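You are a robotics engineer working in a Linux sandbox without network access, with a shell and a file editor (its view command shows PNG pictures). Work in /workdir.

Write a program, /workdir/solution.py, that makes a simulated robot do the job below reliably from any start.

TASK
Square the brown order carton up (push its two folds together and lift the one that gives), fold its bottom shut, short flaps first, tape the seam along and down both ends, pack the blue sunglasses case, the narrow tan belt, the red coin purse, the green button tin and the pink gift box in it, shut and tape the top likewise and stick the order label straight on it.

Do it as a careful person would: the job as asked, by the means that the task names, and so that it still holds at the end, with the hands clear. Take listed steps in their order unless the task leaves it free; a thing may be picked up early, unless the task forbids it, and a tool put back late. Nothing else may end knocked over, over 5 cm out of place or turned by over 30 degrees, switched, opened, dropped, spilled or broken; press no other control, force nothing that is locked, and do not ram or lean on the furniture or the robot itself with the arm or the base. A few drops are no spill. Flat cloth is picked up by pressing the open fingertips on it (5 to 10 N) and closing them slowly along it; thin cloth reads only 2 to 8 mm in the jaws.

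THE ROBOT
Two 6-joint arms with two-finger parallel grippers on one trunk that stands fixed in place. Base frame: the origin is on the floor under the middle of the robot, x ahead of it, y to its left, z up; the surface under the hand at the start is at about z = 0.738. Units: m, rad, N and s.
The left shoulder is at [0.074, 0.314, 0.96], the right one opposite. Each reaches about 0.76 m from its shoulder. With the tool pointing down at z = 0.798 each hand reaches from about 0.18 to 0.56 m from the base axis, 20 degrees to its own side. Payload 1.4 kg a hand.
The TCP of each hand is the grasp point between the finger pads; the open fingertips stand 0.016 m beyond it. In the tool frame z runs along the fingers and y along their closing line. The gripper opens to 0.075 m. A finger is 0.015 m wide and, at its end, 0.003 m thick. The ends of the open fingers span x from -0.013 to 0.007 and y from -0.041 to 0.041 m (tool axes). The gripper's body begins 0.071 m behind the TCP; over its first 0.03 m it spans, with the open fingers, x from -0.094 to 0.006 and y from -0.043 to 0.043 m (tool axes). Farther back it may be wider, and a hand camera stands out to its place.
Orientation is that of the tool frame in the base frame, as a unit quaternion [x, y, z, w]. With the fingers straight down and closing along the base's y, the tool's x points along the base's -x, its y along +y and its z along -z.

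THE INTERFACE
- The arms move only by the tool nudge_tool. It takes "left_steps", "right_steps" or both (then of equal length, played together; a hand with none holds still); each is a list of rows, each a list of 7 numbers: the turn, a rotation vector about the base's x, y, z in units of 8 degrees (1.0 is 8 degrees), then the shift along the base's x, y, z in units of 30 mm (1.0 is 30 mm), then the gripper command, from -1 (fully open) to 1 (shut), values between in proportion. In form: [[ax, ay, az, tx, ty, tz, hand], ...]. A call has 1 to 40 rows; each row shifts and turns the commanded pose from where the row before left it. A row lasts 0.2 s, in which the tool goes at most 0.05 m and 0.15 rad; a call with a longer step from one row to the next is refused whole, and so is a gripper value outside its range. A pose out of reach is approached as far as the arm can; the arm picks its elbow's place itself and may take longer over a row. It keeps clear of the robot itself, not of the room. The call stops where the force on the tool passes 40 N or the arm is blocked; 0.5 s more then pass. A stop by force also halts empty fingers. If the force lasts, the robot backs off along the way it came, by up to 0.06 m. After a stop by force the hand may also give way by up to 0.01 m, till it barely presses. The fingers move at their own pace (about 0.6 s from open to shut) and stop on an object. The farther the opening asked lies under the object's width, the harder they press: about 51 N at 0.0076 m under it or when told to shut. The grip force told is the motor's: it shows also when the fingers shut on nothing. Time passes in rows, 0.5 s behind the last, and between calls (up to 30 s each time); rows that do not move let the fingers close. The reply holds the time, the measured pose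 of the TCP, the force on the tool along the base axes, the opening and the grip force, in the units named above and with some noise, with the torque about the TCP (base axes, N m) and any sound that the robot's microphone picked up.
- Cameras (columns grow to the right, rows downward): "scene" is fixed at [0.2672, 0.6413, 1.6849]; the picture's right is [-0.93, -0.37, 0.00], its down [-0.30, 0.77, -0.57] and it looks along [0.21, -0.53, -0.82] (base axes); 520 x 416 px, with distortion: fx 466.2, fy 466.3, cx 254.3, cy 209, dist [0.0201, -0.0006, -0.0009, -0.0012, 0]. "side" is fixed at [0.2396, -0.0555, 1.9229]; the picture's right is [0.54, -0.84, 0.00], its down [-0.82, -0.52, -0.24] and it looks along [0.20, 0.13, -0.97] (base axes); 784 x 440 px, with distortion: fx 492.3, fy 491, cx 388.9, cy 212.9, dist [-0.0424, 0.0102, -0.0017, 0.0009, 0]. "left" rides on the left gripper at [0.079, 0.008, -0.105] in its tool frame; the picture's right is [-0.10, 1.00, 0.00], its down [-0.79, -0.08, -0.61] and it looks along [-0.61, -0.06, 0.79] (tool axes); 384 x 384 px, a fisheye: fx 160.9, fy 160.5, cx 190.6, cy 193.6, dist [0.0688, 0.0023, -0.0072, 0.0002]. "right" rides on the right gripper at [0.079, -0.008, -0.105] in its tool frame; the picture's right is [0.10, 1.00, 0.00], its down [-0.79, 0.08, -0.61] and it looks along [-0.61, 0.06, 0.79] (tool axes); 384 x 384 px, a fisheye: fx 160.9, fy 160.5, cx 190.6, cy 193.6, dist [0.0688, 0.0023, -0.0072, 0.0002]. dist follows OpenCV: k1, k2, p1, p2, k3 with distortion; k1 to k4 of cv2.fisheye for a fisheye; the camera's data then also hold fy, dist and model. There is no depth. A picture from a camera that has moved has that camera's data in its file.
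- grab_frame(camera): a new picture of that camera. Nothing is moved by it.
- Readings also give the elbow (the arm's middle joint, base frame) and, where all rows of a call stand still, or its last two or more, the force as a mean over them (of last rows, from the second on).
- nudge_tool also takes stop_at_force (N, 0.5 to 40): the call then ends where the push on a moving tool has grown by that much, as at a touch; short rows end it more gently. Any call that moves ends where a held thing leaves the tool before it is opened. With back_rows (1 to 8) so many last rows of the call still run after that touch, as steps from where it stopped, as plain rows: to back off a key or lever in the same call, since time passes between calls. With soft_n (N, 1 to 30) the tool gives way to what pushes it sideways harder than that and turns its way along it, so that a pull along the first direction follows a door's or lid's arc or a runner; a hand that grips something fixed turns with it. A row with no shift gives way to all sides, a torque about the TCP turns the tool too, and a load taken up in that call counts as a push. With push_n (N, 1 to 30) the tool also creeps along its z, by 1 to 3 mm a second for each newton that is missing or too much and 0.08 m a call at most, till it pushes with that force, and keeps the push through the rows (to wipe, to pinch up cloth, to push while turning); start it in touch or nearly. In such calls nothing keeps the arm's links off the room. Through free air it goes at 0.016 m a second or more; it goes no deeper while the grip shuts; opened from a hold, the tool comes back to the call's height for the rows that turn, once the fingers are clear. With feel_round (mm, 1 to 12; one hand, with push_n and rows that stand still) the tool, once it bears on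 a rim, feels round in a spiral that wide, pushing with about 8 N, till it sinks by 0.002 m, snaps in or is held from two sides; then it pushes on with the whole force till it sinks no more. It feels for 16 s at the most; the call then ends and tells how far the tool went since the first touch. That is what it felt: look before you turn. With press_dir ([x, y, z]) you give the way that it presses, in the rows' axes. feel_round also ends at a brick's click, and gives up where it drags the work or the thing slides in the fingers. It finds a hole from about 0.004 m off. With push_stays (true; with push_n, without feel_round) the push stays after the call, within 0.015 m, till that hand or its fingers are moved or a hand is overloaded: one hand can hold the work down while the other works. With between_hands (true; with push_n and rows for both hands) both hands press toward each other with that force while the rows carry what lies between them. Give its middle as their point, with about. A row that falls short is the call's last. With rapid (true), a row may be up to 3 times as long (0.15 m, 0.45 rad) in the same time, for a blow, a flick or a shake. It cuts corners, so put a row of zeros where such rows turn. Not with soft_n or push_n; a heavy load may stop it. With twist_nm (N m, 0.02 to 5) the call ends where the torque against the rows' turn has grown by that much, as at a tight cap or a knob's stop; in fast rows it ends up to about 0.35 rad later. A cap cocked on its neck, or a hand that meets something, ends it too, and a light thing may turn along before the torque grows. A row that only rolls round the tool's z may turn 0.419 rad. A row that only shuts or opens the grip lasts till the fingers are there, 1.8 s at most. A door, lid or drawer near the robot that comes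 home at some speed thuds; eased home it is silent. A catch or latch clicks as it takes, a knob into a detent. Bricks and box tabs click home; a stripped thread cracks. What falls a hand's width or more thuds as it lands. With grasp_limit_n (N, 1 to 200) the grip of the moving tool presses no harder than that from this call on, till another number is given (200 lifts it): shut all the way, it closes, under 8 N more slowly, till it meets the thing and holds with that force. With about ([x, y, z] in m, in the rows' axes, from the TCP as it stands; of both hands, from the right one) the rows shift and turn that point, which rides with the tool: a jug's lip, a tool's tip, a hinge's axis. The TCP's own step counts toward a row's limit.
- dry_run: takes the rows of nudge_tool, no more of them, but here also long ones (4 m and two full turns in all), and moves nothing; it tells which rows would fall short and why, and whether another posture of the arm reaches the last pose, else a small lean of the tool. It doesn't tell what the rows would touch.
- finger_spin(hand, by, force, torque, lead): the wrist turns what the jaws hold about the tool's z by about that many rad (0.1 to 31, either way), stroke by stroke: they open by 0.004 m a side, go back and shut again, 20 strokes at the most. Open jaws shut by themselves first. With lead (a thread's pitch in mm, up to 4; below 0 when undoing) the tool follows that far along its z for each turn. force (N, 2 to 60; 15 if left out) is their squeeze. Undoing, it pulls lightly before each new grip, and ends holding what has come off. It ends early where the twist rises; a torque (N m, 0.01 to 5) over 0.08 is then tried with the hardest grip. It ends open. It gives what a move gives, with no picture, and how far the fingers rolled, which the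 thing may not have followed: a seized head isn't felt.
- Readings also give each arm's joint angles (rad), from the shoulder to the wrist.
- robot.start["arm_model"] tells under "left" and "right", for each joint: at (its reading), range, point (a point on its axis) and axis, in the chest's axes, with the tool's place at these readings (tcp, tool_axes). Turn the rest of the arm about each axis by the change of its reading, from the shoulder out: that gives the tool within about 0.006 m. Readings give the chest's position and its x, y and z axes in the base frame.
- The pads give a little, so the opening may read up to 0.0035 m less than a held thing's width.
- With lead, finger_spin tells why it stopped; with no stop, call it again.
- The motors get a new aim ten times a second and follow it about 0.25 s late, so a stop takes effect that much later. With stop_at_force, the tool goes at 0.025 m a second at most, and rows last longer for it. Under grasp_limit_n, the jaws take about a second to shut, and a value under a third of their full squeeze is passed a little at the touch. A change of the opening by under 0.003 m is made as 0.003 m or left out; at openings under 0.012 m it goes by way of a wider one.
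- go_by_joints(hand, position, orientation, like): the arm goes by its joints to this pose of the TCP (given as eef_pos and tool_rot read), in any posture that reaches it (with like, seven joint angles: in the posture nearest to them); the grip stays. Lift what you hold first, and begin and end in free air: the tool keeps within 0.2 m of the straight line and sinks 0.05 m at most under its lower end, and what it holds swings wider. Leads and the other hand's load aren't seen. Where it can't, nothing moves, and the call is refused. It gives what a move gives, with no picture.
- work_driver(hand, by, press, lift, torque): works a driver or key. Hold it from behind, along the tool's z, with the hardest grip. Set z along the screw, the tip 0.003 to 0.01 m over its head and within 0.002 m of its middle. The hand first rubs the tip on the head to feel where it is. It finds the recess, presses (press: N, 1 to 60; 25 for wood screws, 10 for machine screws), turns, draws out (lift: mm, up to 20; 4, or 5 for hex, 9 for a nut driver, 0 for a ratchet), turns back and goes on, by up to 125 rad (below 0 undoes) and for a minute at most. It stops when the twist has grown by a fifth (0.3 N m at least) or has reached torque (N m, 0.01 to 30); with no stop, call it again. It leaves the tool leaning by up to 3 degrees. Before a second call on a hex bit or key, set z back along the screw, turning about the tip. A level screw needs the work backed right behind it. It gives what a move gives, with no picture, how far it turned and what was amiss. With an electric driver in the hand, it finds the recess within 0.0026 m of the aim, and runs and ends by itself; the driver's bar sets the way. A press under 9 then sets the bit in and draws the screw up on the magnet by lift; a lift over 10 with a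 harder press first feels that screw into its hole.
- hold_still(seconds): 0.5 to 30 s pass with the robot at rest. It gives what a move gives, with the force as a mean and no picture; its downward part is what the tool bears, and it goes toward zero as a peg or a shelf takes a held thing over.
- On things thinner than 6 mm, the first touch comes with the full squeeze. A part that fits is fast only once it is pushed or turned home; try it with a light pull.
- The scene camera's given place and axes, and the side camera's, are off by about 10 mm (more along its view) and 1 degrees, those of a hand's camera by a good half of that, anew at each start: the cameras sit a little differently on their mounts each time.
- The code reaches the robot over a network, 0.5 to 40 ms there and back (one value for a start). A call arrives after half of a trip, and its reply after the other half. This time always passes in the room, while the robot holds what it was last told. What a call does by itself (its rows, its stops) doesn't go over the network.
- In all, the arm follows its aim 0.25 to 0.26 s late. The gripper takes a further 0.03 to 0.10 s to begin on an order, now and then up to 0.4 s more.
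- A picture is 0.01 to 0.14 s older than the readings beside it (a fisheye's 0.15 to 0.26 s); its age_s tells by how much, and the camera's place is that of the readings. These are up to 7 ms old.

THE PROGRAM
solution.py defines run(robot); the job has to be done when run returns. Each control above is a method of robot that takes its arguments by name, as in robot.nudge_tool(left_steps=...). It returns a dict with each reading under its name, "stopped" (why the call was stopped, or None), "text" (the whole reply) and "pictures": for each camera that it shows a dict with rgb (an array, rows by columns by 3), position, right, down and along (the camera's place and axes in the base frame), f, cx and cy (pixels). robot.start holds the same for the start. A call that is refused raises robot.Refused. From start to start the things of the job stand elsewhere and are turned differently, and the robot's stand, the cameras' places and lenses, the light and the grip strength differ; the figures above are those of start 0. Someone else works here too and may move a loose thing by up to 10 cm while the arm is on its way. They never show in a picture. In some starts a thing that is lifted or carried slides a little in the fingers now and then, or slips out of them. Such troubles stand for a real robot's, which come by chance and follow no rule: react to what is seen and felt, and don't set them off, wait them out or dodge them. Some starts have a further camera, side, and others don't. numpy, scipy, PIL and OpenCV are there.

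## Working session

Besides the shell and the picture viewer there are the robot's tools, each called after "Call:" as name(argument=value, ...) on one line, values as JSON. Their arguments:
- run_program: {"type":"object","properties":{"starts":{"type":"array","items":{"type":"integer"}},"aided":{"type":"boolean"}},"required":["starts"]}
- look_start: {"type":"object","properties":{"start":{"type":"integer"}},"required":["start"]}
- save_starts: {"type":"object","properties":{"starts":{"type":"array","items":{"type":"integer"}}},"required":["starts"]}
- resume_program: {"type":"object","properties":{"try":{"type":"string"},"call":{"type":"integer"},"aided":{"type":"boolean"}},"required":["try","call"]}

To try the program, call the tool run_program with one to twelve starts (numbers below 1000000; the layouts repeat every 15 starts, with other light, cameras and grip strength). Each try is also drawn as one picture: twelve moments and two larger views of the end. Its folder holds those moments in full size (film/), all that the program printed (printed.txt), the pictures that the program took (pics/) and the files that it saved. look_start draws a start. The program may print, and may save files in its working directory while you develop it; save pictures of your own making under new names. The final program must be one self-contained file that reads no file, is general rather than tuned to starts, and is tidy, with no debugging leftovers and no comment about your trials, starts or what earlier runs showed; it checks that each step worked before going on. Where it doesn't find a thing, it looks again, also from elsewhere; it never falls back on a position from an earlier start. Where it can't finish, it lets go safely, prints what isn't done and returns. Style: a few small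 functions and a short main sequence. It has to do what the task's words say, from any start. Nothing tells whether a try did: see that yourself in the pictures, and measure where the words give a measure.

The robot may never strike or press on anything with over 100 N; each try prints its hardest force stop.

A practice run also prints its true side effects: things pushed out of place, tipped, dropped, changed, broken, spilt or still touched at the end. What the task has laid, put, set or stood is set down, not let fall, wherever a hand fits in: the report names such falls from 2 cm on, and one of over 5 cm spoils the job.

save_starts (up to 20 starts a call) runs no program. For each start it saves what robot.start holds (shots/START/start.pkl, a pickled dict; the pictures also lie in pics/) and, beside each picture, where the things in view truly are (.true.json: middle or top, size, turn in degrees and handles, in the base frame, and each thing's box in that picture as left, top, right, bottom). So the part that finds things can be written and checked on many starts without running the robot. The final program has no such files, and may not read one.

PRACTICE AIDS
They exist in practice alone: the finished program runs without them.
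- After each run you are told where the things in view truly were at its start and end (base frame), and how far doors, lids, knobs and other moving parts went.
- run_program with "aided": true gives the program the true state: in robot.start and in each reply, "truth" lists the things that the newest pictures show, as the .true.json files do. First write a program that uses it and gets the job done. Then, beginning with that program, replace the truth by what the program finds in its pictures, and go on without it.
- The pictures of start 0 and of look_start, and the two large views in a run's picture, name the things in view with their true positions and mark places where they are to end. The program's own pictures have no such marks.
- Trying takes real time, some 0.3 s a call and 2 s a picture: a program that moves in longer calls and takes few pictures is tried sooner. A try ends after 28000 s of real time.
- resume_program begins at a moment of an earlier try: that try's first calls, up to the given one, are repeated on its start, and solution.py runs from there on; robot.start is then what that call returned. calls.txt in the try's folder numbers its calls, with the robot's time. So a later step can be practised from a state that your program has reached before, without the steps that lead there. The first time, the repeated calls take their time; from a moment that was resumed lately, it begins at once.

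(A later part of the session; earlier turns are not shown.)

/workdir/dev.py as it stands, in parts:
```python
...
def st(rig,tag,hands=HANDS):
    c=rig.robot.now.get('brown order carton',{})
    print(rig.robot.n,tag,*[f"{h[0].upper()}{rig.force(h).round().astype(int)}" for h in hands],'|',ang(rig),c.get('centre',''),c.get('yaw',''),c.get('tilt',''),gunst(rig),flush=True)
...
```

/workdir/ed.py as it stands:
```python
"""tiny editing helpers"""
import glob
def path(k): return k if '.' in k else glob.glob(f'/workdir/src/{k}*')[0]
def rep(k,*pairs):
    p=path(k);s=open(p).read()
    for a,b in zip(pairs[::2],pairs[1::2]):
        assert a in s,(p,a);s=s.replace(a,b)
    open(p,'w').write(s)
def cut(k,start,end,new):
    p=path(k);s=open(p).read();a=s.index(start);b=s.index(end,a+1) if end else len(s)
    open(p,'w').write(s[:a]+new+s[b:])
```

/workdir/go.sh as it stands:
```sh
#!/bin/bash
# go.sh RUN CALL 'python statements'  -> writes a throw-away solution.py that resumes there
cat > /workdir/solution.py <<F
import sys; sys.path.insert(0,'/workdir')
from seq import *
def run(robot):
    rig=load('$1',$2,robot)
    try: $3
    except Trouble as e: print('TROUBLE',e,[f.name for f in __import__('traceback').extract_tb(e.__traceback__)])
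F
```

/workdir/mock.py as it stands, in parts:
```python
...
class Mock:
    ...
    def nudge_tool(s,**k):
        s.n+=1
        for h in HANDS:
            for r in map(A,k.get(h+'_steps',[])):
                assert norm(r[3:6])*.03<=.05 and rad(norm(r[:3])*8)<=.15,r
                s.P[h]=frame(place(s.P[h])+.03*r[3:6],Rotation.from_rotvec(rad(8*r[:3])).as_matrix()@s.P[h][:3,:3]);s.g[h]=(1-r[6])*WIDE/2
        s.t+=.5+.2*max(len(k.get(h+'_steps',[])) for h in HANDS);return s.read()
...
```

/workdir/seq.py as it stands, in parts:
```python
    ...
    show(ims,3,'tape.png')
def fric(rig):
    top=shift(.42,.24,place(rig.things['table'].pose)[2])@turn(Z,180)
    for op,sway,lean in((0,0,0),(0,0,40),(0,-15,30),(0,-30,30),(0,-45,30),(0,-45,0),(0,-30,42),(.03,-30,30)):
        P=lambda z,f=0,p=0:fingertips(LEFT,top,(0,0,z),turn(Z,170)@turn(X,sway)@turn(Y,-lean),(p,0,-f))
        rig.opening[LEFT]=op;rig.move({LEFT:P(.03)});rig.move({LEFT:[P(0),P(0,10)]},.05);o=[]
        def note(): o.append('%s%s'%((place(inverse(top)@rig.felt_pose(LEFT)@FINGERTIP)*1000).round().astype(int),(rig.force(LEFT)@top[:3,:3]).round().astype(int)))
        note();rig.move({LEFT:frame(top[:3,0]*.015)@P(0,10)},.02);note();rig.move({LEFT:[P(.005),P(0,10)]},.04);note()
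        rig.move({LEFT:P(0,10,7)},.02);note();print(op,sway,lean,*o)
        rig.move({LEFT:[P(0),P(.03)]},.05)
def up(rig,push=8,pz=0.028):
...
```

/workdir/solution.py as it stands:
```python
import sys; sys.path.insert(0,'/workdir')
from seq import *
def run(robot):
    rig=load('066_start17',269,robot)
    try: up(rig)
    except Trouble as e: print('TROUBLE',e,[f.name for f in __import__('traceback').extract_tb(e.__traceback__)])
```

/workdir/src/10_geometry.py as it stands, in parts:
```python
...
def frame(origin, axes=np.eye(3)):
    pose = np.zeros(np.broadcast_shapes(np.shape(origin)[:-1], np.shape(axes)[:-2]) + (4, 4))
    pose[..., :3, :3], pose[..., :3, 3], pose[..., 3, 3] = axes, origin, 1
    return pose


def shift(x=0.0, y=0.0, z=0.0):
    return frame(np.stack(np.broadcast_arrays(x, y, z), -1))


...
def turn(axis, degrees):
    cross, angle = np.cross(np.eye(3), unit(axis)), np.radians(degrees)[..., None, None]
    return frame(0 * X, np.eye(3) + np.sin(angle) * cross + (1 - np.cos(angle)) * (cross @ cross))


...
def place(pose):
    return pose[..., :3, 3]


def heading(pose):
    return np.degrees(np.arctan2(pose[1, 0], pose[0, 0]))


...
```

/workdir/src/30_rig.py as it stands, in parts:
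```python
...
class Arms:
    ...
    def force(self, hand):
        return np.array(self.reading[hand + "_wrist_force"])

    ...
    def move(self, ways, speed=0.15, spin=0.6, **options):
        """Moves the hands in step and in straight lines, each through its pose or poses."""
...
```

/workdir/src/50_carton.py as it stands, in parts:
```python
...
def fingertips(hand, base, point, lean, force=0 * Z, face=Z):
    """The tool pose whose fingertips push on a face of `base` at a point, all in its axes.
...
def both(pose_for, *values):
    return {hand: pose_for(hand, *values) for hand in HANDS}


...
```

View /workdir/tmp/a.png

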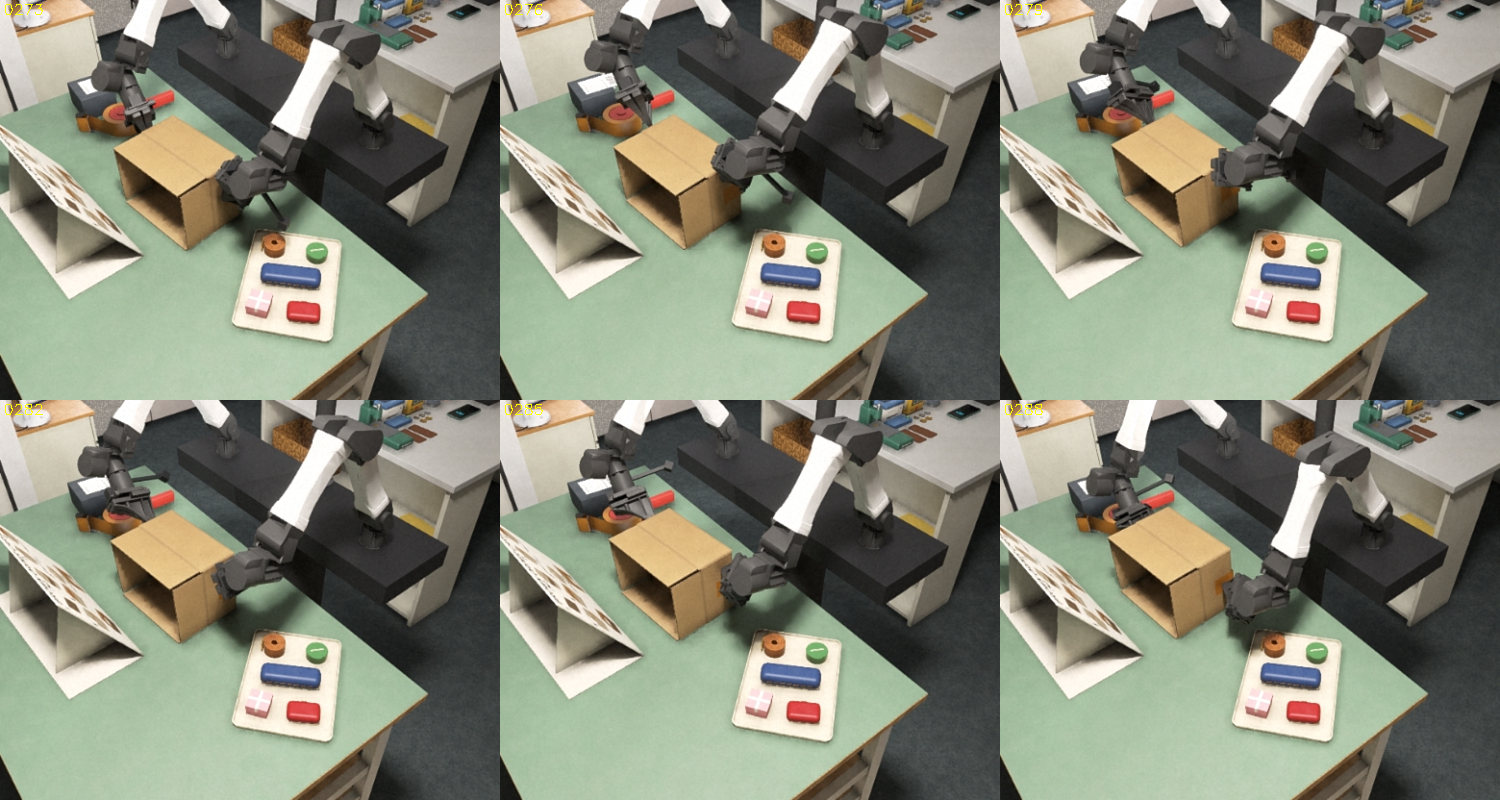

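```bash
cd /workdir && grep -n "^def " exp.py | cut -c1-150; grep -n -A28 "def .*upright\|def .*flip\|def .*pivot" exp.py | cut -c1-220 | head -70
```

```text
2:def flat(rig):
5:def P(C,h,a,z,t,fa=0,fz=0): return bearing_on(h,tip(C@shift(0,-a,z)@turn(X,-t*SIDE[h])@turn(Y,-8)@pointing([0,0,0],-Z,Y)),C[:3,:3]@[0,-fa,fz])
6:def slide(rig,goal):
11:def square(rig):
29:def sq(K,d,f,up=.015,phase=25,tilt=22):
32:def stand(rig):
44:def standing(rig):
46:def short(S,h,phi,r=.06,off=0,lean=32,fwd=15):
49:def long(S,h,phi,r=.065,off=0,y=.015):
53:def press(S,y,z,f,lean=35,x=0,yaw=0,fy=0):
55:def tape(S,g,s,z,l,fs=0,fz=0,x=0,top=.192):
59:def rol(rig,S,g,tag,top=.192):
62:def lab(L,t,d=0,z=0,s=1,yaw=0): return L@shift(-.057+.014-d,0,z)@turn(Z,yaw)@turn(Y,t)@pointing([0,0,0],X,Z*s)@inverse(FINGERTIP)
```

```bash
cd /workdir && ls old old/src1; grep -l -i "pivot\|upright\|swing" runs/*/solution.py runs/*/*.py 2>/dev/null | head; ls runs/066*; grep -n -i "hang\|pivot\|upright" old/*.py | cut -c1-200 | head
```

```text
old:
ba.py
dev.py
dev1.py
feat.py
fitm.py
fitm2.py
geo.py
kin.py
src1
tips.py

old/src1:
10_geometry.py
20_camera.py
25_things.py
30_rig.py
runs/008_start4/solution.py
runs/009_start4/solution.py
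runs/010_start4/solution.py
runs/011_start4/solution.py
runs/014_start4/solution.py
runs/015_start4/solution.py
runs/016_start4/solution.py
runs/017_start4/solution.py
runs/018_start4/solution.py
runs/019_start4/solution.py
calls.txt
ck190.pkl
ck209.pkl
ck248.pkl
ck269.pkl
ck281.pkl
film
film.png
log.pkl
pics
printed.txt
solution.py
tape.png
v
old/dev1.py:88:        w=T['left wall'];z=-unit(w['axis']);c=A(w['centre']);u=unit(A(w['pivot'])-c);x=-turn(-z,w['now'])[:3,:3].T@u;o=c-.122*x;print('guess',x)
```

```bash
cd /workdir && for r in runs/0[0-5]*; do echo $r $(grep -c "" $r/solution.py) $(head -c 4000 $r/printed.txt | tail -2 | cut -c1-110 | tr '\n' ' '); done | cut -c1-200 | sed -n 10,45p
```

```text
runs/011_start4 10 {'name': 'red tape gun', 'centre': [0.555, -0.064, 0.963], 'size': [0.307, 0.125, 0.058], 'yaw': -18.0, 'tilt' CK 36
runs/012_start4 17 raise Refused(got["refused"]) Refused: row 3 steps farther than a row can; nothing moved
runs/013_start4 14 56 up e [ -2 -6 -26] [-3 7 -3] F [-1 1 -5] T [ 0. 0.2 -0. ] gap 21.8 !! reach right 4 5 0.01 [0.435 0.118 1.932 0.183 0.781 2.048]
runs/014_start4 25 55 70 L e[6 8 2] F[1 9 4] R e[ -9 -17 3] F[ 1 -1 4] | fbf=1 lw=62 rw=62 [0.515, 0.163, 0.743] -98.0 1 CK 56
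runs/015_start4 21 90 (35, 30, 0.009, 25) L e[ 1 2 -1] F[-1 0 1] R e[ 0 -2 -2] F[ 3 -1 -1] | lw=2 rw=2 100 (15, 12, 0.003, 25) L e[-2 2 -3] F[0 0 0] R e[ 0 -2 -3] F[ 2 0 -1] | lw=2 rw=2
runs/016_start4 16 (0, 0.002, 30, 0.009) 0.010 [-1.2 2.9] [-401.1 13. ] [2.0, 2.0, 2.0, 2.0] [-2. -0. -0.] (5, 0.002, 5, 0.004) 0.008 [1.2 3.1] [-407.4 5.6] [2.0, 2.0, 2.0, 2.0] [-1. -0. -0.]
runs/017_start4 19 (35, 0.004, -4, 0.004) 0.010 [0.4 5.8] [-408.8 4.6] [2.2, 3.8, 2.0] [ 1. 0. -1.] (20, 0.003, 8, 0.004) 0.010 [-1.2 5.8] [-407.4 5.5] [2.1, 2.1, 2.0] [-1. -1. 0.]
runs/018_start4 18 (10, 6) 0.010 [ 1.1 -0.8] [-408.8 0.3] [2.0, 2.0, 2.0, 2.0, 2.0, 2.0] [-1. 0. 1.] (35, -14) 0.004 [-5.9 0. ] [-402. 5.1] [2.0, 2.0] [-1. 0. -0.]
runs/019_start4 26 68 back L e[-1 0 -3] F[ 0 -1 0] R e[-3 -1 5] F[ 2 -3 7] | ltf=1 lw=70 rw=70 [0.408, -0.059, 0.741] -92.0 0 CK 71
runs/020_start4 20 78 wait L e[ 2 -2 2] F[-2 0 0] R e[ 3 5 -1] F[3 2 1] | lw=2 rw=2 [0.41, 0.091, 0.741] -87.0 0 CK 81
runs/021_start4 8 74 wait L e[-1 1 -3] F[ 2 1 -1] R e[ 2 5 -1] F[0 0 0] | ltf=1 lw=73 rw=73 [0.41, -0.053, 0.741] -91.0 0 CK 75
runs/022_start4 8 69 wait L e[-1 1 -3] F[ 0 0 -1] R e[ 3 5 -2] F[3 1 2] | ltf=1 lw=91 rw=91 [0.409, -0.053, 0.742] -92.0 0 CK 70
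runs/023_start4 23 !! reach right 0 35 -0.17 [-0.099 0.798 1.244 1.703 0.493 1.286] CK 96
runs/024_start4 13 86 27 L e[ 3 3 -5] F[-1 9 -1] R e[ 6 0 -6] F[ 0 -8 -1] | ltf=1 lw=89 rw=89 [0.383, 0.025, 0.815] -89.0 32 87 30 L e[ 1 0 -3] F[ 0 2 -1] R e[ 4 2 -6] F[-1 -2 -1] | ltf=1 lw=68 rw=68 
runs/025_start4 12 {'name': 'brown order carton left bottom flap', 'centre': [0.327, 0.137, 0.83], 'handles': [[0.291, 0.131, 0.8 {'name': 'brown order carton back top flap', 'centre': [0.512, 0.028, 
runs/026_start4 15 93 15 L e[ 4 3 -4] F[-1 8 -2] R e[ 7 0 -6] F[ -1 -10 -1] | ltf=1 lw=87 rw=87 [0.412, 0.025, 0.794] -90.0 1 94 30 L e[ 0 0 -3] F[-2 1 1] R e[ 4 3 -5] F[ 2 -2 -1] | ltf=1 lw=70 rw=70 
runs/027_start19 5 56 sq L e[1 6 0] F[-2 15 4] R e[ 4 -6 5] F[ 1 -11 5] | lw=55 rw=55 60 30 L e[ 1 1 -3] F[-1 -1 -1] R e[ 1 -2 -4] F[ 0 0 -2] | lw=71 rw=71
runs/027_start34 5 54 sq L e[ 0 6 -1] F[-2 14 3] R e[ 3 -6 6] F[ 2 -12 4] | lw=56 rw=56 [0.432, 0.002, 0.737] -93.0 0 58 30 L e[ 1 1 -2] F[ 0 0 -1] R e[ 1 -1 -3] F[0 0 0] | lw=72 rw=72 [0.422, 0.071, 
runs/028_start4 8 chest axes: [[1.0, 0.0, 0.0], [0.0, 1.0, 0.0], [0.0, 0.0, 1.0]] stops so far: 1, the hardest at 40 N
runs/029_start4 16 98 sq L e[5 5 0] F[-1 14 4] R e[ 8 -1 0] F[ -2 -14 3] | ltf=1 lw=88 rw=88 [0.418, 0.037, 0.741] -90.0 0 101 (25, 15) L e[ 2 2 -4] F[-1 2 -1] R e[ 8 1 -4] F[ 1 -4 -1] | ltf=1 lw=75 r
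runs/030_start4 10 [-0.091 0.55 1.997 0.056 0.321 1.374] [ 0.021 0.541 2.079 -0.262 0.407 1.733] 90 (26, 26, 0, 0.01) L e[ 2 -1 -4] F[1 2 0] R e[ 4 3 -4] F[ 1 -2 -2] | ltf=1 lw=73 rw=73 [0.428, 0.031,
runs/031_start4 21 114 (0, 0) L e[2 5 0] F[ 0 0 -2] R e[ 6 -12 5] F[ 0 -1 2] | ltf=1 lw=86 rtf=1 rw=86 [0.386, 0.023, 0.741] [258.2 259.4]
runs/032_start4 10 99 45 L e[ 0 -2 1] F[-1 2 1] R e[ 3 4 -6] F[-1 -2 -2] | ltf=1 lw=79 rw=79 [0.384, 0.048, 0.744] -89.0 2
runs/033_start4 10 90 27.3 L e[ 1 0 -4] F[-1 0 -1] R e[ 4 3 -6] F[-1 -1 -1] | ltf=1 lw=69 rw=69 [0.413, 0.034, 0.776] -79.0 15 [0.06, -0.05, 0.03] [-0.07, -0.03, -0.03]
runs/034_start4 9 5 7 [0.31, -0.01, -0.11];15 18 [0.25, -0.03, -0.15];5 9 [0.28, 0.0, -0.15];15 19 [0.27, -0.01, -0.23];5 10 [0.
runs/035_start4 10 [ 0. 0. 0. 1. ]] CK 108
runs/036_start4 13 127 later | fbf=-1 lbf=66 lw=87 rbf=66 rw=87 [0.334, 0.004, 0.876] -89.0 90 CK 127
runs/037_start4 12 138 60 L e[42 8 15] F[14 12 12] R e[-8 8 14] F[-14 -12 16] | bbf=20 btf=7 fbf=28 lbf=85 lw=89 rbf=83 rw=89 CK 139
runs/038_start4 14 141 95 L e[ 7 -4 11] F[3 1 6] R e[-2 9 10] F[-2 1 3] | bbf=78 fbf=79 lbf=94 lw=87 rbf=94 rw=87 [0.328, 0.00 CK 142
runs/039_start4 16 156 lift e [ 2 0 -4] [-2 0 0] F [-1 0 -5] T [-0.2 -0. -0. ] gap 21.8 CK 157
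runs/040_start4 10 KeyError: 'red tape gun'
runs/041_start4 11 171 (-0.08, 0.012, 15, 0, -5) [ -7. -82. 2.] axis [-1. -0.02 0.04] lam 16 F [-1. -1. -3.] L [-1. 1. 13.] CK 174
runs/042_start4 9 177 b [-6. -1. 2.] axis [-1. -0.02 0.04] lam 19 F [-2. -3. -3.] L [1. 0. 9.] bbf=90 fbf=90 lbf=94 ltf=1 lw CK 181
runs/043_start4 11 187 c [-7. 30. -1.] axis [-1. 0. 0.05] lam 23 F [-2. -3. 6.] L [ 2. -2. 5.] bbf=90 fbf=90 lbf=94 ltf=1 CK 189
runs/044_start4 7 199 (0.06, 0.04, -10) [ 3. 65. 40.] axis [-1. -0.02 -0. ] lam -10 F [ 1. 0. -4.] L [ 0. -0. 6.] bbf=90 fb 201 (0.06, 0.07, -10) [ 4. 65. 72.] axis [-1. -0.02 -0.01] lam -10 F [-1. -1
runs/045_start4 13 # 203 ['heard: snap'] 203 (0.18, -0.04, 5) [ 4. 179. 32.] axis [-1. -0.01 -0. ] lam 0 F [-1. -2. -6.] L [-1. -1. -0.] bbf=90 fb
```

```bash
cd /workdir && cat >> seq.py <<'E'
def uptest(rig,cases,push=8,pz=0.0):
    def at_end(hand, axle, beyond=0.0, push=0):
        side = SIDE[hand]
        lean = turn(Z, 90 + yw * side) @ turn(Y, -ln) @ turn(Z, spin * side)
        return fingertips(hand, axle, side * (END + beyond) * X, lean, -side * push * X, side * X)
    carton, pivot = rig.things["carton"], shift(z=pz)
    start = frame(place(carton.pose @ pivot)) @ turn(Z, heading(carton.pose))
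    for k,(yw,ln,spin,op,pure) in enumerate(cases):
        rig.opening = dict.fromkeys(HANDS, op)
        (rig.move if k else rig.reach)(both(at_end, start, 0.025))
        rig.move(both(at_end,start,0,push),.04)
        if pure:
            for s in(1,-1):
                rig.reading=rig.robot.nudge_tool(**{h+'_steps':[[0,0,0,0,0,s*.25,1-2*op/WIDE]]*3 for h in HANDS})
                if s>0: st(rig,(yw,ln,spin,op,pure))
        else:
            rig.move(both(at_end,shift(z=.022)@start,0,push),.04);st(rig,(yw,ln,spin,op,pure))
            rig.move(both(at_end,start,0,push),.04)
        rig.move(both(at_end, start, 0.025), 0.04)
E
./go.sh 066_start17 269 'uptest(rig,[(105,55,10,0,0),(105,55,10,0,1),(105,70,10,0,0),(105,78,10,0,0),(105,70,10,0.01,0),(105,55,10,0.01,0),(105,70,60,0,0),(105,70,90,0,0),(105,55,90,0,0),(105,55,130,0,0),(105,70,130,0,0),(90,70,0,0,0),(90,55,0,0,0)])'
```

```text
(no output)
```

Call:
resume_program(try="066_start17", call=269, aided=true)

```text
start 17: the program ran to its end; ended at 617 s after 66 calls; force stops 0; side effects: none; picture: runs/068_start17/film.png
truly, at the start (base frame, m): brown order carton middle [0.393, 0.117, 0.738], turned -79.0 degrees; blue sunglasses case middle [0.454, 0.428, 0.757], turned 132.0 degrees; brown order carton inside top [0.349, 0.109, 0.824], turned -79.0 degrees; narrow tan belt middle [0.422, 0.337, 0.754], turned 129.0 degrees; red coin purse middle [0.495, 0.513, 0.752], turned 134.0 degrees; green button tin middle [0.359, 0.415, 0.751], turned 149.0 degrees; pink gift box middle [0.555, 0.439, 0.755], turned 123.0 degrees; order label middle [0.429, -0.47, 0.811], turned -97.0 degrees; brown order carton back bottom flap middle [0.332, -0.067, 0.747], turned to 0.0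 degrees (shut 90.0, open 0.0); brown order carton front bottom flap middle [0.301, 0.099, 0.738], turned to 0.0 degrees (shut 90.0, open 0.0); brown order carton left bottom flap middle [0.298, 0.135, 0.744], turned to 0.0 degrees (shut 90.0, open 0.0); brown order carton back wall middle [0.425, -0.05, 0.747], turned to 178.0 degrees (shut 90.0, open 0.0); brown order carton left wall middle [0.387, 0.151, 0.744], turned to 2.0 degrees (shut 90.0, open 0.0); brown order carton back top flap middle [0.517, -0.033, 0.747], turned to 0.0 degrees (shut 90.0, open 0.0); brown order carton front top flap middle [0.486, 0.134, 0.738], turned to 0.0 degrees (shut 90.0, open 0.0); brown order carton left top flap middle [0.475, 0.168, 0.744], turned to 0.0 degrees (shut 90.0, open 0.0)
truly, at the end (base frame, m): brown order carton middle [0.457, 0.074, 0.738], turned -85.0 degrees; blue sunglasses case middle [0.454, 0.428, 0.757], turned 132.0 degrees; brown order carton inside top [0.413, 0.07, 0.824], turned -85.0 degrees; narrow tan belt middle [0.425, 0.335, 0.754], turned 134.0 degrees; red coin purse middle [0.495, 0.513, 0.752], turned 134.0 degrees; green button tin middle [0.359, 0.415, 0.751], turned 149.0 degrees; pink gift box middle [0.555, 0.439, 0.755], turned 123.0 degrees; order label middle [0.429, -0.47, 0.811], turned -97.0 degrees; brown order carton left wall middle [0.447, 0.192, 0.825], turned to 87.8 degrees (shut 90.0, open 0.0); brown order carton right wall middle [0.468, -0.051, 0.824], turned to 87.8 degrees (shut 90.0, open 0.0); brown order carton left bottom flap middle [0.405, 0.145, 0.823], turned to 90.5 degrees (shut 90.0, open 0.0); brown order carton right bottom flap middle [0.417, -0.012, 0.826], turned to 90.0 degrees (shut 90.0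, open 0.0); brown order carton right top flap middle [0.557, -0.043, 0.824], turned to 0.0 degrees (shut 90.0, open 0.0); brown order carton left top flap middle [0.537, 0.199, 0.825], turned to -0.0 degrees (shut 90.0, open 0.0); brown order carton back bottom flap middle [0.407, 0.063, 0.868], turned to 90.2 degrees (shut 90.0, open 0.0); brown order carton front bottom flap middle [0.407, 0.069, 0.781], turned to 90.2 degrees (shut 90.0, open 0.0)
truly, parts that move: brown order carton back bottom flap turns from 90 (shut) to 0 (open) degrees: 0 at the start, 0 to 90.3 on the way, 90.2 at the end; brown order carton front bottom flap turns from 90 (shut) to 0 (open) degrees: 0 at the start, 0 to 90.2 on the way, 90.2 at the end; brown order carton left bottom flap turns from 90 (shut) to 0 (open) degrees: 0 at the start, 0 to 90.6 on the way, 90.5 at the end; brown order carton back wall turns from 90 (shut) to 0 (open) degrees: 178 at the start, 92.2 to 178 on the way, 92.2 at the end; brown order carton left wall turns from 90 (shut) to 0 (open) degrees: 2 at the start, 2 to 87.8 on the way, 87.8 at the end; brown order carton back top flap turns from 90 (shut) to 0 (open) degrees: 0 at the start, 0 to 0.4 on the way, 0.4 at the end; brown order carton front top flap turns from 90 (shut) to 0 (open) degrees: 0 at the start, 0 to 0 on the way, 0 at the end; brown order carton left top flap turns from 90 (shut) to 0 (open) degrees: 0 at the start, 0 to 0 on the way, -0 at the end
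273 (105, 55, 10, 0, 0) L[-1  5 -1] R[ 1 -5 -2] | bbf=90 lbf=90 lw=87 rbf=90 [0.459, 0.075, 0.738] -85.0 0 
278 (105, 55, 10, 0, 1) L[ 0  4 -1] R[ 0 -4 -1] | bbf=90 lbf=90 lw=87 rbf=90 [0.459, 0.075, 0.738] -85.0 0 
283 (105, 70, 10, 0, 0) L[2 4 0] R[ 0 -3 -2] | bbf=90 lbf=90 lw=87 rbf=90 [0.459, 0.075, 0.738] -85.0 0 
288 (105, 78, 10, 0, 0) L[-1  2  0] R[ 2 -3 -3] | bbf=90 fbf=90 lbf=90 lw=87 rbf=90 [0.446, 0.074, 0.755] -85.0 8 
293 (105, 70, 10, 0.01, 0) L[-1  6 -2] R[ 0 -4 -2] | bbf=90 lbf=90 lw=87 rbf=90 [0.459, 0.075, 0.738] -85.0 0 
298 (105, 55, 10, 0.01, 0) L[ 0  5 -2] R[ 1 -5 -1] | bbf=90 fbf=90 lbf=90 lw=87 rbf=90 [0.447, 0.074, 0.754] -85.0 7 
303 (105, 70, 60, 0, 0) L[ 1  3 -1] R[ 3 -3 -2] | bbf=90 lbf=90 lw=87 rbf=90 [0.459, 0.075, 0.738] -84.0 0 
308 (105, 70, 90, 0, 0) L[ 0  4 -1] R[ 3 -5 -2] | bbf=90 lbf=90 lw=87 rbf=90 [0.459, 0.075, 0.738] -85.0 0 
313 (105, 55, 90, 0, 0) L[ 0  5 -1] R[-1 -5  0] | bbf=90 lbf=90 lw=87 rbf=90 [0.458, 0.074, 0.739] -84.0 1 
318 (105, 55, 130, 0, 0) L[ 0  5 -1] R[ 0 -4  0] | bbf=90 lbf=90 lw=87 rbf=90 [0.458, 0.076, 0.738] -85.0 0 
323 (105, 70, 130, 0, 0) L[1 3 0] R[ 1 -3 -2] | bbf=90 lbf=90 lw=87 rbf=90 [0.457, 0.075, 0.738] -85.0 0 
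328 (90, 70, 0, 0, 0) L[0 5 0] R[ 0 -6 -3] | bbf=90 lbf=90 lw=87 rbf=90 [0.457, 0.075, 0.738] -85.0 0 
333 (90, 55, 0, 0, 0) L[-1  4 -1] R[ 1 -4 -2] | bbf=90 lbf=90 lw=87 rbf=90 [0.457, 0.074, 0.738] -85.0 0
```

```bash
cd /workdir && sed -i 's/st(rig,(yw,ln,spin,op,pure))/print(yw,ln,spin,op,pure,rig.force(LEFT)[1],rig.force(RIGHT)[1],rig.robot.now["brown order carton"]["centre"][2],"%.3f"%span(rig))/' seq.py && ./go.sh 066_start17 269 'uptest(rig,[(105,55,10,0.01,0),(105,55,10,0.01,0),(105,70,10,0.01,0),(105,62,10,0.01,0),(105,55,10,0.01,0),(105,45,10,0.01,0),(105,55,50,0.01,0),(105,55,90,0.01,0),(105,55,130,0.01,0),(90,55,0,0.01,0),(90,55,0,0.01,0),(90,70,0,0.01,0),(90,78,0,0.01,0),(90,78,0,0,0),(90,75,0,0,0),(90,71,0,0,0),(125,78,90,0,0),(125,78,40,0,0),(125,68,40,0,0),(105,78,90,0,0),(105,55,10,0,0),(105,55,10,0,0),(105,35,90,0,0)],pz=0.015)'
```

```text
(no output)
```

Call:
resume_program(try="066_start17", call=269, aided=true)

```text
start 17: the program crashed; ended at 611 s after 62 calls; force stops 0; side effects: none; picture: runs/069_start17/film.png
truly, at the start (base frame, m): brown order carton middle [0.393, 0.117, 0.738], turned -79.0 degrees; blue sunglasses case middle [0.454, 0.428, 0.757], turned 132.0 degrees; brown order carton inside top [0.349, 0.109, 0.824], turned -79.0 degrees; narrow tan belt middle [0.422, 0.337, 0.754], turned 129.0 degrees; red coin purse middle [0.495, 0.513, 0.752], turned 134.0 degrees; green button tin middle [0.359, 0.415, 0.751], turned 149.0 degrees; pink gift box middle [0.555, 0.439, 0.755], turned 123.0 degrees; order label middle [0.429, -0.47, 0.811], turned -97.0 degrees; brown order carton back bottom flap middle [0.332, -0.067, 0.747], turned to 0.0 degrees (shut 90.0, open 0.0); brown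 order carton front bottom flap middle [0.301, 0.099, 0.738], turned to 0.0 degrees (shut 90.0, open 0.0); brown order carton left bottom flap middle [0.298, 0.135, 0.744], turned to 0.0 degrees (shut 90.0, open 0.0); brown order carton back wall middle [0.425, -0.05, 0.747], turned to 178.0 degrees (shut 90.0, open 0.0); brown order carton left wall middle [0.387, 0.151, 0.744], turned to 2.0 degrees (shut 90.0, open 0.0); brown order carton back top flap middle [0.517, -0.033, 0.747], turned to 0.0 degrees (shut 90.0, open 0.0); brown order carton front top flap middle [0.486, 0.134, 0.738], turned to 0.0 degrees (shut 90.0, open 0.0); brown order carton left top flap middle [0.475, 0.168, 0.744], turned to 0.0 degrees (shut 90.0, open 0.0)
truly, at the end (base frame, m): brown order carton middle [0.461, 0.075, 0.738], turned -85.0 degrees; blue sunglasses case middle [0.454, 0.428, 0.757], turned 132.0 degrees; brown order carton inside top [0.417, 0.071, 0.824], turned -85.0 degrees; narrow tan belt middle [0.422, 0.337, 0.754], turned 129.0 degrees; red coin purse middle [0.495, 0.513, 0.752], turned 134.0 degrees; green button tin middle [0.359, 0.415, 0.751], turned 149.0 degrees; pink gift box middle [0.555, 0.439, 0.755], turned 123.0 degrees; order label middle [0.429, -0.47, 0.811], turned -97.0 degrees; brown order carton left wall middle [0.451, 0.193, 0.825], turned to 87.8 degrees (shut 90.0, open 0.0); brown order carton right wall middle [0.473, -0.05, 0.824], turned to 87.8 degrees (shut 90.0, open 0.0); brown order carton left top flap middle [0.54, 0.201, 0.825], turned to -0.0 degrees (shut 90.0, open 0.0); brown order carton right top flap middle [0.562, -0.042, 0.824], turned to 0.0 degrees (shut 90.0, open 0.0); brown order carton left bottom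 flap middle [0.408, 0.146, 0.823], turned to 90.5 degrees (shut 90.0, open 0.0); brown order carton right bottom flap middle [0.422, -0.011, 0.826], turned to 90.0 degrees (shut 90.0, open 0.0); brown order carton back bottom flap middle [0.412, 0.064, 0.868], turned to 90.2 degrees (shut 90.0, open 0.0); brown order carton front bottom flap middle [0.411, 0.07, 0.781], turned to 90.2 degrees (shut 90.0, open 0.0)
truly, parts that move: brown order carton back bottom flap turns from 90 (shut) to 0 (open) degrees: 0 at the start, 0 to 90.3 on the way, 90.2 at the end; brown order carton front bottom flap turns from 90 (shut) to 0 (open) degrees: 0 at the start, 0 to 90.2 on the way, 90.2 at the end; brown order carton left bottom flap turns from 90 (shut) to 0 (open) degrees: 0 at the start, 0 to 90.6 on the way, 90.5 at the end; brown order carton back wall turns from 90 (shut) to 0 (open) degrees: 178 at the start, 92.2 to 178 on the way, 92.2 at the end; brown order carton left wall turns from 90 (shut) to 0 (open) degrees: 2 at the start, 2 to 87.8 on the way, 87.8 at the end; brown order carton back top flap turns from 90 (shut) to 0 (open) degrees: 0 at the start, 0 to 0.4 on the way, 0.4 at the end; brown order carton front top flap turns from 90 (shut) to 0 (open) degrees: 0 at the start, 0 to 0 on the way, 0 at the end; brown order carton left top flap turns from 90 (shut) to 0 (open) degrees: 0 at the start, 0 to 0 on the way, -0 at the end
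.01 0 5.0 -5.8 0.738 0.252
90 55 0 0.01 0 5.0 -5.3 0.738 0.241
90 55 0 0.01 0 5.2 -5.1 0.738 0.242
90 70 0 0.01 0 4.2 -3.7 0.738 0.241
!! reach 331 left 1 2 -0.12 [-0.214  0.94   1.519  1.279  0.254 -2.183]
Traceback (most recent call last):
  File "solution.py", line 5, in run
    try: uptest(rig,[(105,55,10,0.01,0),(105,55,10,0.01,0),(105,70,10,0.01,0),(105,62,10,0.01,0),(105,55,10,0.01,0),(105,45,10,0.01,0),(105,55,50,0.01,0),(105,55,90,0.01,0),(105,55,130,0.01,0),(90,55,0,0.01,0),(90,55,0,0.01,0),(90,70,0,0.01,0),(90,78,0,0.01,0),(90,78,0,0,0),(90,75,0,0,0),(90,71,0,0,0),(125,78,90,0,0),(125,78,40,0,0),(125,68,40,0,0),(105,78,90,0,0),(105,55,10,0,0),(105,55,10,0,0),(105,35,90,0,0)],pz=0.015)
         ~~~~~~^^^^^^^^^^^^^^^^^^^^^^^^^^^^^^^^^^^^^^^^^^^^^^^^^^^^^^^^^^^^^^^^^^^^^^^^^^^^^^^^^^^^^^^^^^^^^^^^^^^^^^^^^^^^^^^^^^^^^^^^^^^^^^^^^^^^^^^^^^^^^^^^^^^^^^^^^^^^^^^^^^^^^^^^^^^^^^^^^^^^^^^^^^^^^^^^^^^^^^^^^^^^^^^^^^^^^^^^^^^^^^^^^^^^^^^^^^^^^^^^^^^^^^^^^^^^^^^^^^^^^^^^^^^^^^^^^^^^^^^^^^^^^^^^^^^^^^^^^^^^^^^^^^^^^^^^^^^^^^^^^^^^^^^^^^^^^^^^^^^^^^^^^^^^^^^^^^^^^^^^^^^^^^^^^^^^^^^^^^^^^^^^^^^^^^^^^^^^^^^^^^^^^^^^^^
  File "/workdir/seq.py", line 64, in uptest
    (rig.move if k else rig.reach)(both(at_end, start, 0.025))
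    ~~~~~~~~~~~~~~~~~~~~~~~~~~~~~~^^^^^^^^^^^^^^^^^^^^^^^^^^^^
  File "/workdir/src/30_rig.py", line 64, in move
    return self.play({hand: np.vstack([blend(*leg) for leg in zip(way, way[1:], counts)])
           ~~~~~~~~~^^^^^^^^^^^^^^^^^^^^^^^^^^^^^^^^^^^^^^^^^^^^^^^^^^^^^^^^^^^^^^^^^^^^^
  File "/workdir/dev.py", line 57, in _play2
    r=_play(s,paths,**o)
  File "/workdir/src/30_rig.py", line 48, in play
    self.reading = self.robot.nudge_tool(**steps, **options)
                   ~~~~~~~~~~~~~~~~~~~~~^^^^^^^^^^^^^^^^^^^^
  File "/workdir/dev.py", line 19, in f
    s.n+=1;r=getattr(s.r,k)(**kw);s.took(r);return r
             ~~~~~~~~~~~~~~^^^^^^
Refused: row 2 steps farther than a row can; nothing moved
```

```bash
cd /workdir && head -12 runs/069*/printed.txt | cut -c1-100; grep -l "fric" runs/*/solution.py; cat $(dirname $(grep -l "fric" runs/*/solution.py | tail -1))/printed.txt | cut -c1-170 | tail -9
```

```text
105 55 10 0.01 0 5.3 -5.1 0.752 0.246
105 55 10 0.01 0 4.8 -4.4 0.753 0.246
105 70 10 0.01 0 5.4 -4.6 0.738 0.244
105 62 10 0.01 0 4.7 -5.9 0.738 0.245
105 55 10 0.01 0 5.8 -3.8 0.738 0.246
105 45 10 0.01 0 5.0 -5.4 0.754 0.247
105 55 50 0.01 0 5.5 -5.8 0.755 0.246
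105 55 90 0.01 0 7.0 -7.9 0.755 0.249
105 55 130 0.01 0 5.0 -5.8 0.738 0.252
90 55 0 0.01 0 5.0 -5.3 0.738 0.241
90 55 0 0.01 0 5.2 -5.1 0.738 0.242
90 70 0 0.01 0 4.2 -3.7 0.738 0.241
runs/062_start17/solution.py
runs/065_start17/solution.py
0 0 0 [-1  0 -3][-2  1 10] [ 1  1 -3][-5  0 12] [ 0  0 -3][-3 -1 11] [ 4  0 -3][-5  0 10]
0 0 40 [ 8 -1  1][ 2  0 12] [18 -1  2][-4  0  3] [12 -1 -1][16 -2 32] [16 -1 -3][ 5 -1 25]
0 -15 30 [ 6 -2  0][ 0 -1 10] [12 -4  1][-4  1  3] [11 -3  0][ 5 -2 12] [16 -2 -2][-2 -2 15]
0 -30 30 [ 5 -4  0][0 1 9] [ 9 -5  0][-3  1  2] [ 5 -3  0][1 1 7] [10 -1 -2][-6 -2  9]
0 -45 30 [ 2 -2  3][ 0  0 12] [ 8 -4  3][-3  1  8] [ 2 -3  3][ 2 -2 17] [ 6 -2  2][-4 -2 20]
0 -45 0 [-2 -4 -2][-4  1 11] [ 6 -4 -2][-6 -1 14] [-3 -5 -3][-2 -2 10] [ 0 -4 -2][-7 -5 11]
0 -30 42 [ 6 -3  1][ 4 -2 12] [13 -6  2][-5  0  3] [ 8 -3  1][ 3 -3 13] [11 -1 -1][ 2 -7 17]
0.03 -30 30 [-3  1  9][ 1 -1 18] [ 2 -1  9][-4  0 10] [0 0 7][ 3 -2 19] [6 1 5][-1 -3 20]
```

```bash
cd /workdir && ./go.sh 066_start17 269 '[uptest(rig,[(105,55,10,0,0),(90,55,0,0,0),(90,70,0,0,0),(105,55,90,0,0),(105,55,10,0.01,0),(90,55,0,0.01,0),(90,70,0,0.01,0),(105,55,90,0.01,0)],push=p,pz=0.015) for p in (13,6)];up(rig,13)'
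```

```text
(no output)
```

Call:
resume_program(try="066_start17", call=269, aided=true)

```text
start 17: the program ran to its end; ended at 681 s after 102 calls; force stops 0; side effects: none; picture: runs/070_start17/film.png
truly, at the start (base frame, m): brown order carton middle [0.393, 0.117, 0.738], turned -79.0 degrees; blue sunglasses case middle [0.454, 0.428, 0.757], turned 132.0 degrees; brown order carton inside top [0.349, 0.109, 0.824], turned -79.0 degrees; narrow tan belt middle [0.422, 0.337, 0.754], turned 129.0 degrees; red coin purse middle [0.495, 0.513, 0.752], turned 134.0 degrees; green button tin middle [0.359, 0.415, 0.751], turned 149.0 degrees; pink gift box middle [0.555, 0.439, 0.755], turned 123.0 degrees; order label middle [0.429, -0.47, 0.811], turned -97.0 degrees; brown order carton back bottom flap middle [0.332, -0.067, 0.747], turned to 0.0 degrees (shut 90.0, open 0.0); brown order carton front bottom flap middle [0.301, 0.099, 0.738], turned to 0.0 degrees (shut 90.0, open 0.0); brown order carton left bottom flap middle [0.298, 0.135, 0.744], turned to 0.0 degrees (shut 90.0, open 0.0); brown order carton back wall middle [0.425, -0.05, 0.747], turned to 178.0 degrees (shut 90.0, open 0.0); brown order carton left wall middle [0.387, 0.151, 0.744], turned to 2.0 degrees (shut 90.0, open 0.0); brown order carton back top flap middle [0.517, -0.033, 0.747], turned to 0.0 degrees (shut 90.0, open 0.0); brown order carton front top flap middle [0.486, 0.134, 0.738], turned to 0.0 degrees (shut 90.0, open 0.0); brown order carton left top flap middle [0.475, 0.168, 0.744], turned to 0.0 degrees (shut 90.0, open 0.0)
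truly, at the end (base frame, m): brown order carton middle [0.447, 0.032, 0.738], turned -86.0 degrees; blue sunglasses case middle [0.454, 0.428, 0.757], turned 132.0 degrees; brown order carton inside top [0.402, 0.029, 0.824], turned -86.0 degrees; narrow tan belt middle [0.422, 0.337, 0.754], turned 129.0 degrees; red coin purse middle [0.495, 0.513, 0.752], turned 134.0 degrees; green button tin middle [0.359, 0.415, 0.751], turned 149.0 degrees; pink gift box middle [0.555, 0.439, 0.755], turned 123.0 degrees; order label middle [0.429, -0.47, 0.811], turned -97.0 degrees; brown order carton left wall middle [0.439, 0.15, 0.825], turned to 87.8 degrees (shut 90.0, open 0.0); brown order carton right wall middle [0.455, -0.093, 0.824], turned to 87.8 degrees (shut 90.0, open 0.0); brown order carton left bottom flap middle [0.396, 0.104, 0.823], turned to 90.4 degrees (shut 90.0, open 0.0); brown order carton right bottom flap middle [0.405, -0.053, 0.826], turned to 89.9 degrees (shut 90.0, open 0.0); brown order carton right top flap middle [0.545, -0.087, 0.824], turned to 0.0 degrees (shut 90.0, open 0.0); brown order carton left top flap middle [0.529, 0.156, 0.825], turned to -0.0 degrees (shut 90.0, open 0.0); brown order carton back bottom flap middle [0.397, 0.022, 0.868], turned to 90.1 degrees (shut 90.0, open 0.0); brown order carton front bottom flap middle [0.396, 0.029, 0.781], turned to 90.1 degrees (shut 90.0, open 0.0)
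truly, parts that move: brown order carton back bottom flap turns from 90 (shut) to 0 (open) degrees: 0 at the start, 0 to 90.3 on the way, 90.1 at the end; brown order carton front bottom flap turns from 90 (shut) to 0 (open) degrees: 0 at the start, 0 to 90.2 on the way, 90.1 at the end; brown order carton left bottom flap turns from 90 (shut) to 0 (open) degrees: 0 at the start, 0 to 90.6 on the way, 90.4 at the end; brown order carton back wall turns from 90 (shut) to 0 (open) degrees: 178 at the start, 92.2 to 178 on the way, 92.2 at the end; brown order carton left wall turns from 90 (shut) to 0 (open) degrees: 2 at the start, 2 to 87.8 on the way, 87.8 at the end; brown order carton back top flap turns from 90 (shut) to 0 (open) degrees: 0 at the start, 0 to 0.4 on the way, 0.4 at the end; brown order carton front top flap turns from 90 (shut) to 0 (open) degrees: 0 at the start, 0 to 0 on the way, 0 at the end; brown order carton left top flap turns from 90 (shut) to 0 (open) degrees: 0 at the start, 0 to 0 on the way, -0 at the end
105 55 10 0 0 9.5 -9.6 0.738 0.239
90 55 0 0 0 10.0 -9.3 0.738 0.239
90 70 0 0 0 8.1 -8.6 0.738 0.239
105 55 90 0 0 9.3 -8.9 0.752 0.242
105 55 10 0.01 0 10.8 -10.0 0.753 0.243
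90 55 0 0.01 0 9.7 -9.1 0.738 0.239
90 70 0 0.01 0 8.7 -9.4 0.752 0.239
105 55 90 0.01 0 10.9 -12.3 0.751 0.247
105 55 10 0 0 2.5 -3.1 0.738 0.244
90 55 0 0 0 3.2 -3.4 0.738 0.243
90 70 0 0 0 1.6 -1.0 0.738 0.243
105 55 90 0 0 1.8 -3.2 0.738 0.246
105 55 10 0.01 0 3.8 -3.9 0.738 0.248
90 55 0 0.01 0 3.1 -3.3 0.738 0.243
90 70 0 0.01 0 2.5 -1.2 0.738 0.242
105 55 90 0.01 0 4.6 -4.5 0.738 0.251
354 up L[ 1 10 -1] R[ 2 -9  0] |  [0.465, 0.074, 0.738] -85.0 0 
[0.466 0.182 0.832] 0.2388047511374425
356 up L[-1  9 -1] R[-2 -9 -1] |  [0.465, 0.072, 0.738] -85.0 0 
[0.462 0.178 0.883] 0.23962832200526182
357 up L[-3  7  0] R[-2 -8  0] |  [0.466, 0.072, 0.738] -85.0 0 
[0.462 0.178 0.884] 0.24010690060583412
359 up L[-4  8  1] R[ 1 -9  0] |  [0.465, 0.067, 0.738] -85.0 0 
[0.458 0.173 0.885] 0.23951341932029083
360 up L[-2 10  2] R[-2 -9  1] |  [0.463, 0.061, 0.738] -86.0 0 
[0.455 0.166 0.885] 0.23799179127507508
362 up L[ 2 11  2] R[ 2 -9  0] |  [0.46, 0.055, 0.738] -86.0 0 
[0.45  0.161 0.883] 0.23810393524521958
363 up L[-1 11  2] R[  0 -10   0] |  [0.455, 0.05, 0.738] -86.0 0 
[0.445 0.157 0.881] 0.24051189621576827
365 up L[-2  8  0] R[ 3 -8  0] |  [0.449, 0.044, 0.738] -86.0 0 
[0.439 0.152 0.879] 0.24375883630463546
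366 up L[1 8 0] R[ 3 -8 -2] |  [0.448, 0.039, 0.738] -86.0 0 
[0.436 0.148 0.879] 0.2461336392654962
368 up L[0 8 0] R[ 3 -7 -1] |  [0.448, 0.034, 0.738] -86.0 0 
[0.43  0.143 0.878] 0.24789148095127783
369 up L[-1  7  1] R[-1 -7  1] |  [0.447, 0.031, 0.738] -86.0 0 
[0.431 0.144 0.825] 0.2475508698150922
371 up L[1 0 0] R[0 0 1] |  [0.447, 0.032, 0.738] -86.0 0
```

```bash
cd /workdir && grep -l "between_hands" runs/*/solution.py exp.py old/*.py; cat runs/031*/solution.py | cut -c1-250; cut -c1-150 runs/031*/printed.txt | tail -12; cat runs/034*/solution.py | cut -c1-300; cut -c1-300 runs/034*/printed.txt
```

```text
runs/032_start4/solution.py
import sys; sys.path.insert(0,'/workdir')
from exp import *
def span(rig):
    p={h:apply(rig.felt_pose(h),[[.007,rig.gap(h)/2*s,.016],[.007,-rig.gap(h)/2*s,.016]]) for h,s in SIDE.items()}
    return (norm(p[LEFT]-p[RIGHT])*1000).round(1)
def run(robot):
    rig,C=load('022',70,robot);at_call(rig,'023',77)
    K=shift(.43,.02,.85);rig.move(sq(K,.003,5),.1);K=shift(.43,.02,.83);rig.move(sq(K,.003,5),.1)
    for d in (.01,.008,.007,.006,.005,.004,.002,0):
        rig.move(sq(K,d,5));rig.reading=rig.robot.hold_still(seconds=.5);print(d,rig.force(LEFT)[1],rig.force(RIGHT)[1],span(rig))
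    rig.move(sq(K,.03,0))
    for d,f,op in ((.0055,4,.06),(0.001,8,.06),(.003,5,0),(.003,5,.075)):
        B=box(rig);K=frame(place(B))@turn(Z,heading(B)-90);rig.opening={h:op for h in HANDS}
        S=lambda K,d,f:sq(K,d,f,.005,25,22)
        rig.move(S(K,.05,0));rig.move(S(K,d,f),.04);st(rig,'sq')
        for i,a in enumerate((0,15,30,45,30,15,30,45,30,15,0)):
            K=shift(.43,0.02,.739+.018+.089*np.cos(rad(a))+.136*np.sin(rad(a)))@turn(Y,a)
            rig.move(S(K,d,f),.1,.3)
            if rig.force(LEFT)[1]-rig.force(RIGHT)[1]<5:break
        st(rig,(i,a));print(span(rig))
        rig.move({h:[shift(0,0,-.012)@rig.pose[h],shift(0,.04*s,-.012)@rig.pose[h]] for h,s in SIDE.items()},.05)
[241.4 242.7]
!! reach right 6 7 -0.04 [ 0.072  0.906  2.618 -1.577  0.424  1.634]
  # 105 ['right hand out of reach, approached as far as the arm can: row 6 (row 6: joint 4 at its end (1 is at the shoulder); short by 0.009 m and 0.0
105 sq L e[-1  5  1] F[0 0 1] R e[  6 -11   3] F[ 0  0 -2] | ltf=1 lw=86 rtf=1 rw=86 [0.347, 0.03, 0.741] -90.0 0
106 (0, 0) L e[0 6 0] F[-2  0  1] R e[  7 -10   3] F[ 0  0 -1] | ltf=1 lw=87 rtf=1 rw=87 [0.386, 0.023, 0.741] -87.0 0
[250.6 251. ]
109 sq L e[0 6 1] F[0 1 2] R e[  6 -11   4] F[0 0 1] | ltf=1 lw=86 rtf=1 rw=86 [0.386, 0.023, 0.741] -87.0 0
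110 (0, 0) L e[ 1  6 -2] F[-1 -1 -2] R e[  6 -11   4] F[-1  0 -2] | ltf=1 lw=86 rtf=1 rw=86 [0.386, 0.023, 0.741] -87.0 0
[258.6 258.6]
113 sq L e[-1  6  0] F[0 1 1] R e[  6 -12   3] F[1 0 1] | ltf=1 lw=86 rtf=1 rw=86 [0.386, 0.023, 0.741] -87.0 0
114 (0, 0) L e[2 5 0] F[ 0  0 -2] R e[  6 -12   5] F[ 0 -1  2] | ltf=1 lw=86 rtf=1 rw=86 [0.386, 0.023, 0.741] -87.0 0
[258.2 259.4]
import sys; sys.path.insert(0,'/workdir')
from exp import *
def run(robot):
    rig,C=load('022',70,robot);at_call(rig,'023',77)
    for a in (5,15,5,15,5,15,5,15,5,20,10,22,10,24,10,26,27,28,29,30,35,40):
        K=shift(.43,0.02,.739+.015+.089*np.cos(rad(a))+.136*np.sin(rad(a)))@turn(Y,a)
        rig.move(sq(K,.003,5),.1,.4);print(a,rig.robot.now['brown order carton']['tilt'],rig.reading['left_wrist_torque'],end=';')
        if rig.force(LEFT)[1]<3:break
    st(rig,a)
5 7 [0.31, -0.01, -0.11];15 18 [0.25, -0.03, -0.15];5 9 [0.28, 0.0, -0.15];15 19 [0.27, -0.01, -0.23];5 10 [0.34, 0.01, -0.11];15 19 [0.25, -0.06, -0.16];5 10 [0.29, -0.02, -0.11];15 19 [0.19, -0.03, -0.11];5 10 [0.32, 0.05, -0.12];20 24 [0.22, -0.02, -0.23];10 15 [0.26, 0.01, -0.17];22 26 [0.21, 0.
```

```bash
cd /workdir && cat > tmp/e.py <<'E'
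from ed import *
cut('seq.py','def fric(',None,'''def up(rig,cases):
    def at_end(hand, axle, spin, beyond=0.0, push=0):
        side = SIDE[hand]
        lean = turn(Z, 90 + yw * side) @ turn(Y, -ln) @ turn(Z, spin * side)
        ahead=abs((lean@DOWN)[0,1])*op/2
        return fingertips(hand, axle, side * (END + beyond+ahead) * X, lean, -side * push * X, side * X)
    carton= rig.things["carton"]
    for k,(yw,ln,s0,s1,op,push,pz) in enumerate(cases):
        start = frame(place(carton.pose @ shift(z=pz))) @ turn(Z, heading(carton.pose))
        rig.opening = dict.fromkeys(HANDS, op);o=[]
        (rig.move if k else rig.reach)(both(at_end, start, s0, 0.025))
        for z,s in((0,0),(.025,.1),(.05,.4),(.05,.7),(.05,1),(.05,0),(0,0)):
            rig.move(both(at_end,shift(z=z)@start,s0+s*(s1-s0),0,push),.04,.4);c=rig.robot.now['brown order carton']
            o.append('%d/%d:%d'%(rig.force(LEFT)[1],-rig.force(RIGHT)[1],c['tilt']))
        print(cases[k],*o)
        rig.move(both(at_end, start, s0, 0.025), 0.04);c=rig.robot.now['brown order carton']
        if c['tilt']>5: break
''')
E
./py tmp/e.py; ./go.sh 066_start17 269 'up(rig,[(105,55,35,145,.02,13,.028),(105,45,35,145,.02,13,.028),(105,55,90,90,.02,13,.04)])'
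```

```text
(no output)
```

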